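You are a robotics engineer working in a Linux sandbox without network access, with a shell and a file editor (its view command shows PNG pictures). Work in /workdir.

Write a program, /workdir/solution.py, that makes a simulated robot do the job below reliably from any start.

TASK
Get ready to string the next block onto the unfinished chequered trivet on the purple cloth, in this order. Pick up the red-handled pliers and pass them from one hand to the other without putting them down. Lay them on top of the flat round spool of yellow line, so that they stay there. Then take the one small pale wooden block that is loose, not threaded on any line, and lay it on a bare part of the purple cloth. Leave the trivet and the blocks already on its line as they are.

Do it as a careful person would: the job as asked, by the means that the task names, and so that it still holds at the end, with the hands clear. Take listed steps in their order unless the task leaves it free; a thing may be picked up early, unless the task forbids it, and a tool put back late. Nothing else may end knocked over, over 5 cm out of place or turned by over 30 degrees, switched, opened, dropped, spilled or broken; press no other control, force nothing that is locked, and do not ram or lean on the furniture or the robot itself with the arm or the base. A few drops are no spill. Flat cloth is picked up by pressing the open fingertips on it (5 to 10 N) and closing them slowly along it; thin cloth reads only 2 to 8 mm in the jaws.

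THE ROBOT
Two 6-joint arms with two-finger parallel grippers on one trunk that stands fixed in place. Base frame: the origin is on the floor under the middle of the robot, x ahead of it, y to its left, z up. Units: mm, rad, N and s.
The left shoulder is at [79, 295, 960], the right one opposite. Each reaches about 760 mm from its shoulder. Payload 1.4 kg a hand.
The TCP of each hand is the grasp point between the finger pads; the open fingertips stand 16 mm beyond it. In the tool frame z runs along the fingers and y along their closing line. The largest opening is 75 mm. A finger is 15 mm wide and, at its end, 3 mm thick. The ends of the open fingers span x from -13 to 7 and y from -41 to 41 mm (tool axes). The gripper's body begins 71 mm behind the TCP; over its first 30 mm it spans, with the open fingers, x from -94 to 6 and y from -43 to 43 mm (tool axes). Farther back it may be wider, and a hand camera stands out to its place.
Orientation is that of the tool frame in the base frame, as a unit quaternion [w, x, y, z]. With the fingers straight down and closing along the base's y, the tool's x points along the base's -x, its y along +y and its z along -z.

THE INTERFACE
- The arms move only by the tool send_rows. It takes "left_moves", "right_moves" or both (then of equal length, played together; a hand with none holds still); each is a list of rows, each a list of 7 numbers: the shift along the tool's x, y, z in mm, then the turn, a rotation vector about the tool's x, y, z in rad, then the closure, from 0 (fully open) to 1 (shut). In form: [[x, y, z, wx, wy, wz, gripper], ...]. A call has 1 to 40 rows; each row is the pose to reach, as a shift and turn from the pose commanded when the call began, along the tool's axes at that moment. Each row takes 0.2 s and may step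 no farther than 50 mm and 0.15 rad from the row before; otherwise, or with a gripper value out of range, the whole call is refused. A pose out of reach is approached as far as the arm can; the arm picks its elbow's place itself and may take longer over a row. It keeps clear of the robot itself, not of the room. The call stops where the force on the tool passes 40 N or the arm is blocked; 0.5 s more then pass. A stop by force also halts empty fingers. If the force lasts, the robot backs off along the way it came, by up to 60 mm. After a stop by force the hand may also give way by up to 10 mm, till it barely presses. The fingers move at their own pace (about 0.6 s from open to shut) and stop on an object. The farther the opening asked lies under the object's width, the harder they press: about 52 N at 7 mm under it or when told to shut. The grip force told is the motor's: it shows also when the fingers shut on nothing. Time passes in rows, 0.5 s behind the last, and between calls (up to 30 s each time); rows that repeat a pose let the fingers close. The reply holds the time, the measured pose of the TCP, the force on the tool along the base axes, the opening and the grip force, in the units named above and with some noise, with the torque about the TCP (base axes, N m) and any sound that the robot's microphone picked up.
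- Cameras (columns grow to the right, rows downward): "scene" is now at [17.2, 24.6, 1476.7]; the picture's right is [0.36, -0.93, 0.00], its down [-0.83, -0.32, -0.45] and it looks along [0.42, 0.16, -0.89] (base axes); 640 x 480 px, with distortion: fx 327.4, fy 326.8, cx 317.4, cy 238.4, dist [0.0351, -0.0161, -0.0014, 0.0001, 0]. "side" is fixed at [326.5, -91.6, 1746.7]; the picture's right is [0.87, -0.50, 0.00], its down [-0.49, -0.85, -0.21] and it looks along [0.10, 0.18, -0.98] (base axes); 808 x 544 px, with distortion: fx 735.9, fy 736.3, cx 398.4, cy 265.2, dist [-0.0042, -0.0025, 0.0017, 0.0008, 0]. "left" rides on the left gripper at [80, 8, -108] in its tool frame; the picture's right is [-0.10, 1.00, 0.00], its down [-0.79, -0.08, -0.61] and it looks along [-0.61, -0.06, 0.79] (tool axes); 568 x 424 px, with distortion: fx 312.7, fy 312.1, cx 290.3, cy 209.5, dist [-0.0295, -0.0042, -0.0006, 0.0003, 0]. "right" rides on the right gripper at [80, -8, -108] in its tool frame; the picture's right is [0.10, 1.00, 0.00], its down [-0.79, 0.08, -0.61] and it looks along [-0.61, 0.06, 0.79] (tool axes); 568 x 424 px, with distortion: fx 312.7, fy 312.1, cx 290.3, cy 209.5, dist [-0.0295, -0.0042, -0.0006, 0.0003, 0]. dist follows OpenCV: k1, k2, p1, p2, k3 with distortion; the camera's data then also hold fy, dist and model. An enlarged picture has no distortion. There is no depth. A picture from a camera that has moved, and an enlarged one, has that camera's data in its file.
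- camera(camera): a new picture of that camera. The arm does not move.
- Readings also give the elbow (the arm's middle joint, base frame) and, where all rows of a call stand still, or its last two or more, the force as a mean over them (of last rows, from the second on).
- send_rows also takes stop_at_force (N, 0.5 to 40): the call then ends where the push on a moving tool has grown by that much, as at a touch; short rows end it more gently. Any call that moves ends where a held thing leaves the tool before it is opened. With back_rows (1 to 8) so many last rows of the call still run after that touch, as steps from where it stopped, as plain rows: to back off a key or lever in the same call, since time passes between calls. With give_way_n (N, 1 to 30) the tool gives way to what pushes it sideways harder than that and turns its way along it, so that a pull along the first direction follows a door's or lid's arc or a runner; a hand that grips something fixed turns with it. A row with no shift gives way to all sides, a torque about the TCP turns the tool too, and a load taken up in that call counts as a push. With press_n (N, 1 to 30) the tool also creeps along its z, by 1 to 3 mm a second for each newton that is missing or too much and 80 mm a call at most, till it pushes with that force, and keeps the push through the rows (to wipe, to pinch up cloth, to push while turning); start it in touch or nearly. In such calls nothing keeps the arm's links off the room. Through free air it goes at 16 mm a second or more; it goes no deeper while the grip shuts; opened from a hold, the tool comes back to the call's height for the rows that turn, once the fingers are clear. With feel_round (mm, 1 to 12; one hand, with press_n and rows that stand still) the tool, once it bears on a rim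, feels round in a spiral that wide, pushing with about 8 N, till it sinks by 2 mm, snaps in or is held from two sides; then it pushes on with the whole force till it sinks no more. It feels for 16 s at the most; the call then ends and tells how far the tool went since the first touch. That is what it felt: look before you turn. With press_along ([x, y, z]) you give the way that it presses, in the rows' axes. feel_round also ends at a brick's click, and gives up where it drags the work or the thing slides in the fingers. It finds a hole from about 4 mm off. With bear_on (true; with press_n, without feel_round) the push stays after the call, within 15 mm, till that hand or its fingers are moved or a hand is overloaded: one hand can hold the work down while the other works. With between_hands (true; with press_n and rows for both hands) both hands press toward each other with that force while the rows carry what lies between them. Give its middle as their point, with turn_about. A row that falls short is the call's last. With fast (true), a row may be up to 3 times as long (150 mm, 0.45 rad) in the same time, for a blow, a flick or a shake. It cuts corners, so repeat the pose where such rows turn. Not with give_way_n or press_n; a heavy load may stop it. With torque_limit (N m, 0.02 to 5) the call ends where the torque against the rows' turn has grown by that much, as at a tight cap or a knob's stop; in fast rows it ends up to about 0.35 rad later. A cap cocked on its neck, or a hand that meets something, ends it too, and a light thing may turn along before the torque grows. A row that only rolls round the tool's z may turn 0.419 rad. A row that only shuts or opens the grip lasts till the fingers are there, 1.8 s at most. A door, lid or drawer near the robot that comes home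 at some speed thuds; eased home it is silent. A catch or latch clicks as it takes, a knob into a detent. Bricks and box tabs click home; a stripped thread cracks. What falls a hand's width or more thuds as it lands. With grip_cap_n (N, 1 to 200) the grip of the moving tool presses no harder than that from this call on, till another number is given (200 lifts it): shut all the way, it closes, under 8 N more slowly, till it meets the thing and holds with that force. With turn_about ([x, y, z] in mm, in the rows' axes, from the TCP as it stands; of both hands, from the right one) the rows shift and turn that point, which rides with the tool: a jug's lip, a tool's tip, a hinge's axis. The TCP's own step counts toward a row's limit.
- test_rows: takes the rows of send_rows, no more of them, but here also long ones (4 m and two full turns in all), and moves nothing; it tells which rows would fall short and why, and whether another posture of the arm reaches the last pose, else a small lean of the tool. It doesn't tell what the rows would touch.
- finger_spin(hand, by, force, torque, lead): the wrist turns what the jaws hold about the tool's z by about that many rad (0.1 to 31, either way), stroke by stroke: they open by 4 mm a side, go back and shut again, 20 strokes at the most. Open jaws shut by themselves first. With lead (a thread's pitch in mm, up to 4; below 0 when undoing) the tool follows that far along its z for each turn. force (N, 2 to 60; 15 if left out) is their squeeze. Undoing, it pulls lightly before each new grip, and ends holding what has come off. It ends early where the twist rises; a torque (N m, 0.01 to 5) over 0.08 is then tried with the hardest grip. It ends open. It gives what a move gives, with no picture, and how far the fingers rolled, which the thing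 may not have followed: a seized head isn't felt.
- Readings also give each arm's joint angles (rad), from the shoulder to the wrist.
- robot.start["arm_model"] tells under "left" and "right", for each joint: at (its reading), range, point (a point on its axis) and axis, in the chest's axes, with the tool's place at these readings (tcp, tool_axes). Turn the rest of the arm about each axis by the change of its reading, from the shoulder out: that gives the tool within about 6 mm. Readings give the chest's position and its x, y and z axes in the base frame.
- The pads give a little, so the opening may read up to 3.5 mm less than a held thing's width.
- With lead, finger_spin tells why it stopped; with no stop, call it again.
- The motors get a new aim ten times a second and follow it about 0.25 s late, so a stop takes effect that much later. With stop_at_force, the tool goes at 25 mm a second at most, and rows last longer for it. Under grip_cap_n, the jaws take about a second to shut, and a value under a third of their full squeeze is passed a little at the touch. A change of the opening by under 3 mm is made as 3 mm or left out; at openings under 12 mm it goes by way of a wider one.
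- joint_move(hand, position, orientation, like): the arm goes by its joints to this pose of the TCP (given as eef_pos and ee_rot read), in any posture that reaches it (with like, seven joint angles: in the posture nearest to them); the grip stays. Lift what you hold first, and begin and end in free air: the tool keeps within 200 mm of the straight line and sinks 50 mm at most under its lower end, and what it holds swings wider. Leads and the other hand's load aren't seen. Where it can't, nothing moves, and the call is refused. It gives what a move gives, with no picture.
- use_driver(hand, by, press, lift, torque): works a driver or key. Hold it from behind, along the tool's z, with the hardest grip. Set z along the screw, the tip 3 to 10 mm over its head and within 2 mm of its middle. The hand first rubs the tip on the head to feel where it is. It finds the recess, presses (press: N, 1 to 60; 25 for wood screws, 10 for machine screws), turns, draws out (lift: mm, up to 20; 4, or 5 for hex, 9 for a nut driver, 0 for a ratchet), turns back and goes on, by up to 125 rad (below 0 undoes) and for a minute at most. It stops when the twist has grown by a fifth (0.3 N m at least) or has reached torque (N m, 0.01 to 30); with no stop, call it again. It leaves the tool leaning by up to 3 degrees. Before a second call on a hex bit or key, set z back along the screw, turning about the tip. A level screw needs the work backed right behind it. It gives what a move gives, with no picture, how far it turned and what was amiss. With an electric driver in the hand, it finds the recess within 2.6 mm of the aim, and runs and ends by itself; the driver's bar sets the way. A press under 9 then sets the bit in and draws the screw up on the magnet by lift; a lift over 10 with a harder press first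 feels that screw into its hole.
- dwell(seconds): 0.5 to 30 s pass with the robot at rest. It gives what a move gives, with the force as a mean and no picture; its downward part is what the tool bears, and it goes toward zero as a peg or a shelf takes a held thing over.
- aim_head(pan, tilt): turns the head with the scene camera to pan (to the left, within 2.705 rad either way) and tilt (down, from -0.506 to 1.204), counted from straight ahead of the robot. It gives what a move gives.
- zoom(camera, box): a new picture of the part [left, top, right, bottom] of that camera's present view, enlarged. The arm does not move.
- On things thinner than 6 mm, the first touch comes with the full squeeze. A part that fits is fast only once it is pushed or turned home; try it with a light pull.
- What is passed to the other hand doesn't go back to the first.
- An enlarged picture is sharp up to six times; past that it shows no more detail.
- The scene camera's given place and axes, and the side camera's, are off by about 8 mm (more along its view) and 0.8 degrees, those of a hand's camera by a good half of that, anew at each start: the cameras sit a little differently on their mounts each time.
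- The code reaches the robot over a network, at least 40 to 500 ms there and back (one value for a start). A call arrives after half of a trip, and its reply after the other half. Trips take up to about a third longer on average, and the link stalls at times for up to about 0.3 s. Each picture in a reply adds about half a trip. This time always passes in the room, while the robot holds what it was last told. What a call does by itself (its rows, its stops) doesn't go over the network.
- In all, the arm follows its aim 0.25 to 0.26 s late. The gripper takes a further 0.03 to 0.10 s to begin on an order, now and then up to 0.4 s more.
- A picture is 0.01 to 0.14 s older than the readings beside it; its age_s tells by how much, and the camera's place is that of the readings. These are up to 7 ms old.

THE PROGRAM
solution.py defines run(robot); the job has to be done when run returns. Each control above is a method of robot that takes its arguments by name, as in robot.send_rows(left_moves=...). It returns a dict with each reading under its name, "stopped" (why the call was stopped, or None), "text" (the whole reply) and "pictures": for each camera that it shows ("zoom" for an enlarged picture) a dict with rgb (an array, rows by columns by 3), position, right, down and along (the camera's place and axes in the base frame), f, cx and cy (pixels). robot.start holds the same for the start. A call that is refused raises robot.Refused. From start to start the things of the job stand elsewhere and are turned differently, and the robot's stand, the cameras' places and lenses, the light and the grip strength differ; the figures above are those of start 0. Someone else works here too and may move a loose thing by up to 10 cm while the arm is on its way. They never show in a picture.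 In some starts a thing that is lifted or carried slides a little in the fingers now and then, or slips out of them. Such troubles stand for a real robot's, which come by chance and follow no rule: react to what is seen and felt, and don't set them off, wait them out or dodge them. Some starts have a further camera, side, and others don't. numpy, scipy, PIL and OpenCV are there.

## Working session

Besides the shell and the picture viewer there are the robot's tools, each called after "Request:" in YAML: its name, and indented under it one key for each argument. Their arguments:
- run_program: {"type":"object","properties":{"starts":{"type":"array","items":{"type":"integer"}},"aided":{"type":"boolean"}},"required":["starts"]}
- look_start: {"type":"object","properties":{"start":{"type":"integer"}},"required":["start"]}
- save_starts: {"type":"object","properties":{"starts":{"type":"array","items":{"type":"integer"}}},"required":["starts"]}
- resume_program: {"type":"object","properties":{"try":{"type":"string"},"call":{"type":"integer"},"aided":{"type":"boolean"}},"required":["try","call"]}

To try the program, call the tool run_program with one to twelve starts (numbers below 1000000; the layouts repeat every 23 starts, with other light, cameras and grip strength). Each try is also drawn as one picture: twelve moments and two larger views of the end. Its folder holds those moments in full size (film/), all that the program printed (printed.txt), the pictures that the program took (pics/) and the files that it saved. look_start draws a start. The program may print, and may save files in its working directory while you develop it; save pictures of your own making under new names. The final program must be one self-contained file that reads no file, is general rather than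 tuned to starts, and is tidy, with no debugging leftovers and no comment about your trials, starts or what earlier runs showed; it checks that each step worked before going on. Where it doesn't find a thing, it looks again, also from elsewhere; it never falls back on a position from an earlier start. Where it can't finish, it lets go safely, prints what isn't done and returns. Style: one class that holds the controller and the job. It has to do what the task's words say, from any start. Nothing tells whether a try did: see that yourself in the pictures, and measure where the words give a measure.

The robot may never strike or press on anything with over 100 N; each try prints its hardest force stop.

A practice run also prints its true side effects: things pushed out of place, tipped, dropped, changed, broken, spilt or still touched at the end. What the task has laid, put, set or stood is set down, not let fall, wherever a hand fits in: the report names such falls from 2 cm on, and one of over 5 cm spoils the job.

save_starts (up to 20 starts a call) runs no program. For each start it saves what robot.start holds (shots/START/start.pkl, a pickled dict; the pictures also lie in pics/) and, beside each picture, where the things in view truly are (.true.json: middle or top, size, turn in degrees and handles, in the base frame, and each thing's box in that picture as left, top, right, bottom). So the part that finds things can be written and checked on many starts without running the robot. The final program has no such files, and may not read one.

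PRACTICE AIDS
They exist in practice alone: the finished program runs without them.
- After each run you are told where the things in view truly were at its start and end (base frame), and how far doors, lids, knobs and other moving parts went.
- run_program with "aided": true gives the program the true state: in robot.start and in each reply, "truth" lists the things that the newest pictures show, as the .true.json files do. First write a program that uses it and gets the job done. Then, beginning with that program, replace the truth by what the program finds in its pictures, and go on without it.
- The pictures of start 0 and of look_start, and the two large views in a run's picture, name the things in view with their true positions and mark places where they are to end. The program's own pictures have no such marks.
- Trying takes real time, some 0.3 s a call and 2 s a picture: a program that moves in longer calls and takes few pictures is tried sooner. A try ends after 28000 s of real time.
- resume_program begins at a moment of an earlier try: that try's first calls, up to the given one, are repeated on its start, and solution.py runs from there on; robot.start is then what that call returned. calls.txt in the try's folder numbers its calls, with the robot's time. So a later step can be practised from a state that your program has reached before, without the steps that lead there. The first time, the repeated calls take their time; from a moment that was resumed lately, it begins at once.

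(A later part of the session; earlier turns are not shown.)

View /workdir/dev/ends_051.png

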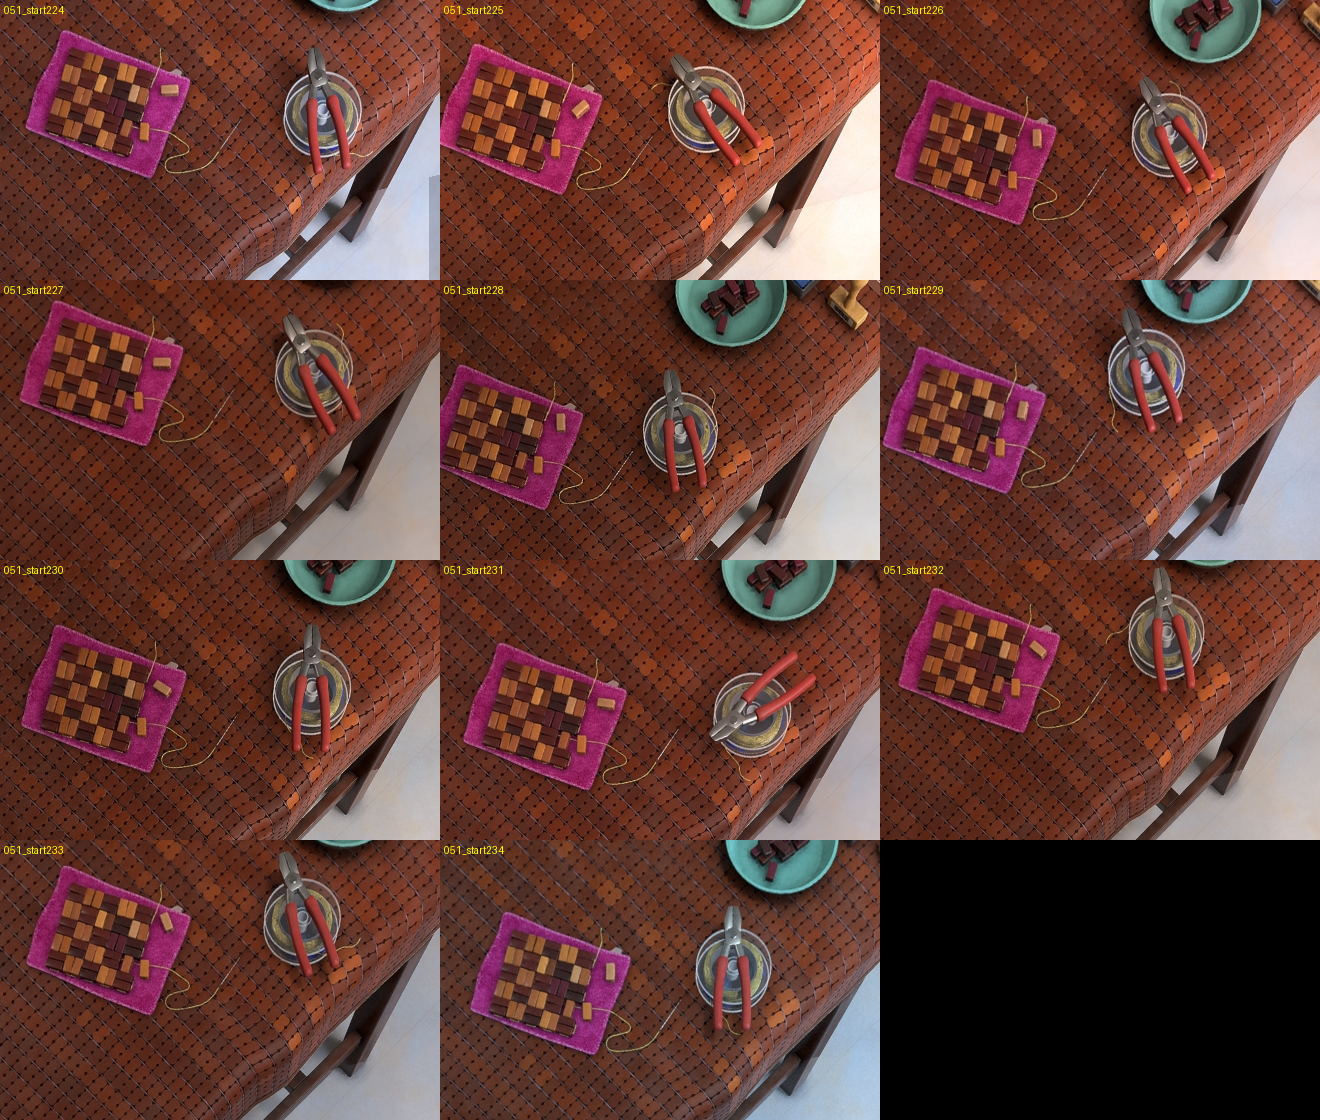

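```bash
cd /workdir && cmp solution.py dev/job_v051.py && echo same_as_v051; ls -d runs/051_* | wc -l; find runs/051_* -maxdepth 1 -name 'solution.py' -exec cmp {} solution.py \; ; python -m py_compile solution.py && echo compiles; wc -l solution.py; grep -nE "open\(|pickle|imwrite|imread|np\.load|np\.save|truth" solution.py; grep -nE "^class |^def " solution.py; for d in runs/051_*; do printf "%s %s\n" "$d" "$(wc -c < $d/printed.txt 2>/dev/null)"; done
```

```text
same_as_v051
11
compiles
1655 solution.py
55:def unit(vectors):
59:def dot(a, b):
63:def heading(angle):
68:def turned(vectors):
74:def turn_of(axes):
79:def placed(pose, points):
84:def compose(outer, inner):
88:def inverse(pose):
93:def pointing_down(yaw, tilt=0.0):
101:def arm_base(hand):
105:def forward(hand, q):
126:def solve_arm(hand, pose):
146:def joint_room(q):
151:def sag(hand, q, weight):
158:def play(hand, q):
164:def fingertips(opening):
168:def hand_hull(opening):
178:def off_segment(points, start, end):
185:def off_plate(points):
191:def level_grid(corner, cell, shape, height):
200:def cells(points):
205:def on_map(layer, points):
211:def best_spot(layer):
216:def level_distance(a, b):
220:def within(point, radius):
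225:def angle_between(axes, other):
229:def short_of(value, wanted):
233:def grid_of(*values):
238:def cheapest(costs, poses):
244:def minimise(cost, start, spread, rounds=12, count=200):
259:def yaw_of(pose):
263:def lying(x, y, yaw, height):
268:def standing(spot, axes, opening, height):
275:def backed_off(pose, distance):
283:def project(picture, points):
297:def sample(picture, layer, points, outside=0.0):
303:def blur(layer, sigma):
307:def grown(mask, radius):
313:def reddish(rgb):
319:def offset_pose(pose, offset):
324:def weave_offset(picture, reading, mat_yaw, flat, guess):
379:def ramp(value, low, high):
383:def tints(rgb):
391:def hue_of_mat(rgb, default):
397:def colour_layers(rgb, mat_hue):
412:def edge(layer, points, outward, radius=0.0, half_height=0.0, along=None):
423:def straight_edges(layer, corners, spacing, **rim):
433:def pliers_outline(gape):
451:def block_outlines(layer):
458:def spool_outline():
464:def finger_outline(opening):
474:def across_outline(picture, outline, poses, steps):
487:def outline_match(picture, outline, poses, margin):
492:def edge_misses(picture, outline, pose, reach):
502:def fit_outline(picture, outline, guess, spread, margin=3.0, unseen=0.0):
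532:def find_outline(picture, outline, anchors, height, where):
561:def merit(fit):
565:def best_fit(fits, enough):
575:def prism(sections, half_height):
598:def span_of(held):
603:def pieces_of(held):
613:def find_thing(picture, name, where, support=TABLE, last=None):
624:def sound(fit):
629:def fit_held_pliers(picture, guess, spread, pivot):
652:def pads_on(pose):
657:def squared_up(pose):
664:def gape_of(picture, pose):
670:def share_in_view(picture, name, pose):
674:def seems_there(picture, name, pose):
684:def track_thing(picture, name, expected, leeway):
691:def track_cloth(picture, bare, expected):
704:def covered(shape, pieces):
712:def footprint(name, pose):
716:def masked(picture, mask):
722:def hidden(picture, pieces):
727:def gripper_pieces(opening):
737:def plan_view(pictures):
748:def pale_spots(plan):
754:def weave_yaw(plan, mat):
766:def largest(mask):
772:def filled(mask, convex=False):
779:def distance_from(mask):
784:class Job:
1654:def run(robot):
runs/051_start224 0
runs/051_start225 0
runs/051_start226 0
runs/051_start227 0
runs/051_start228 0
runs/051_start229 0
runs/051_start230 0
runs/051_start231 0
runs/051_start232 0
runs/051_start233 0
runs/051_start234 0
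```

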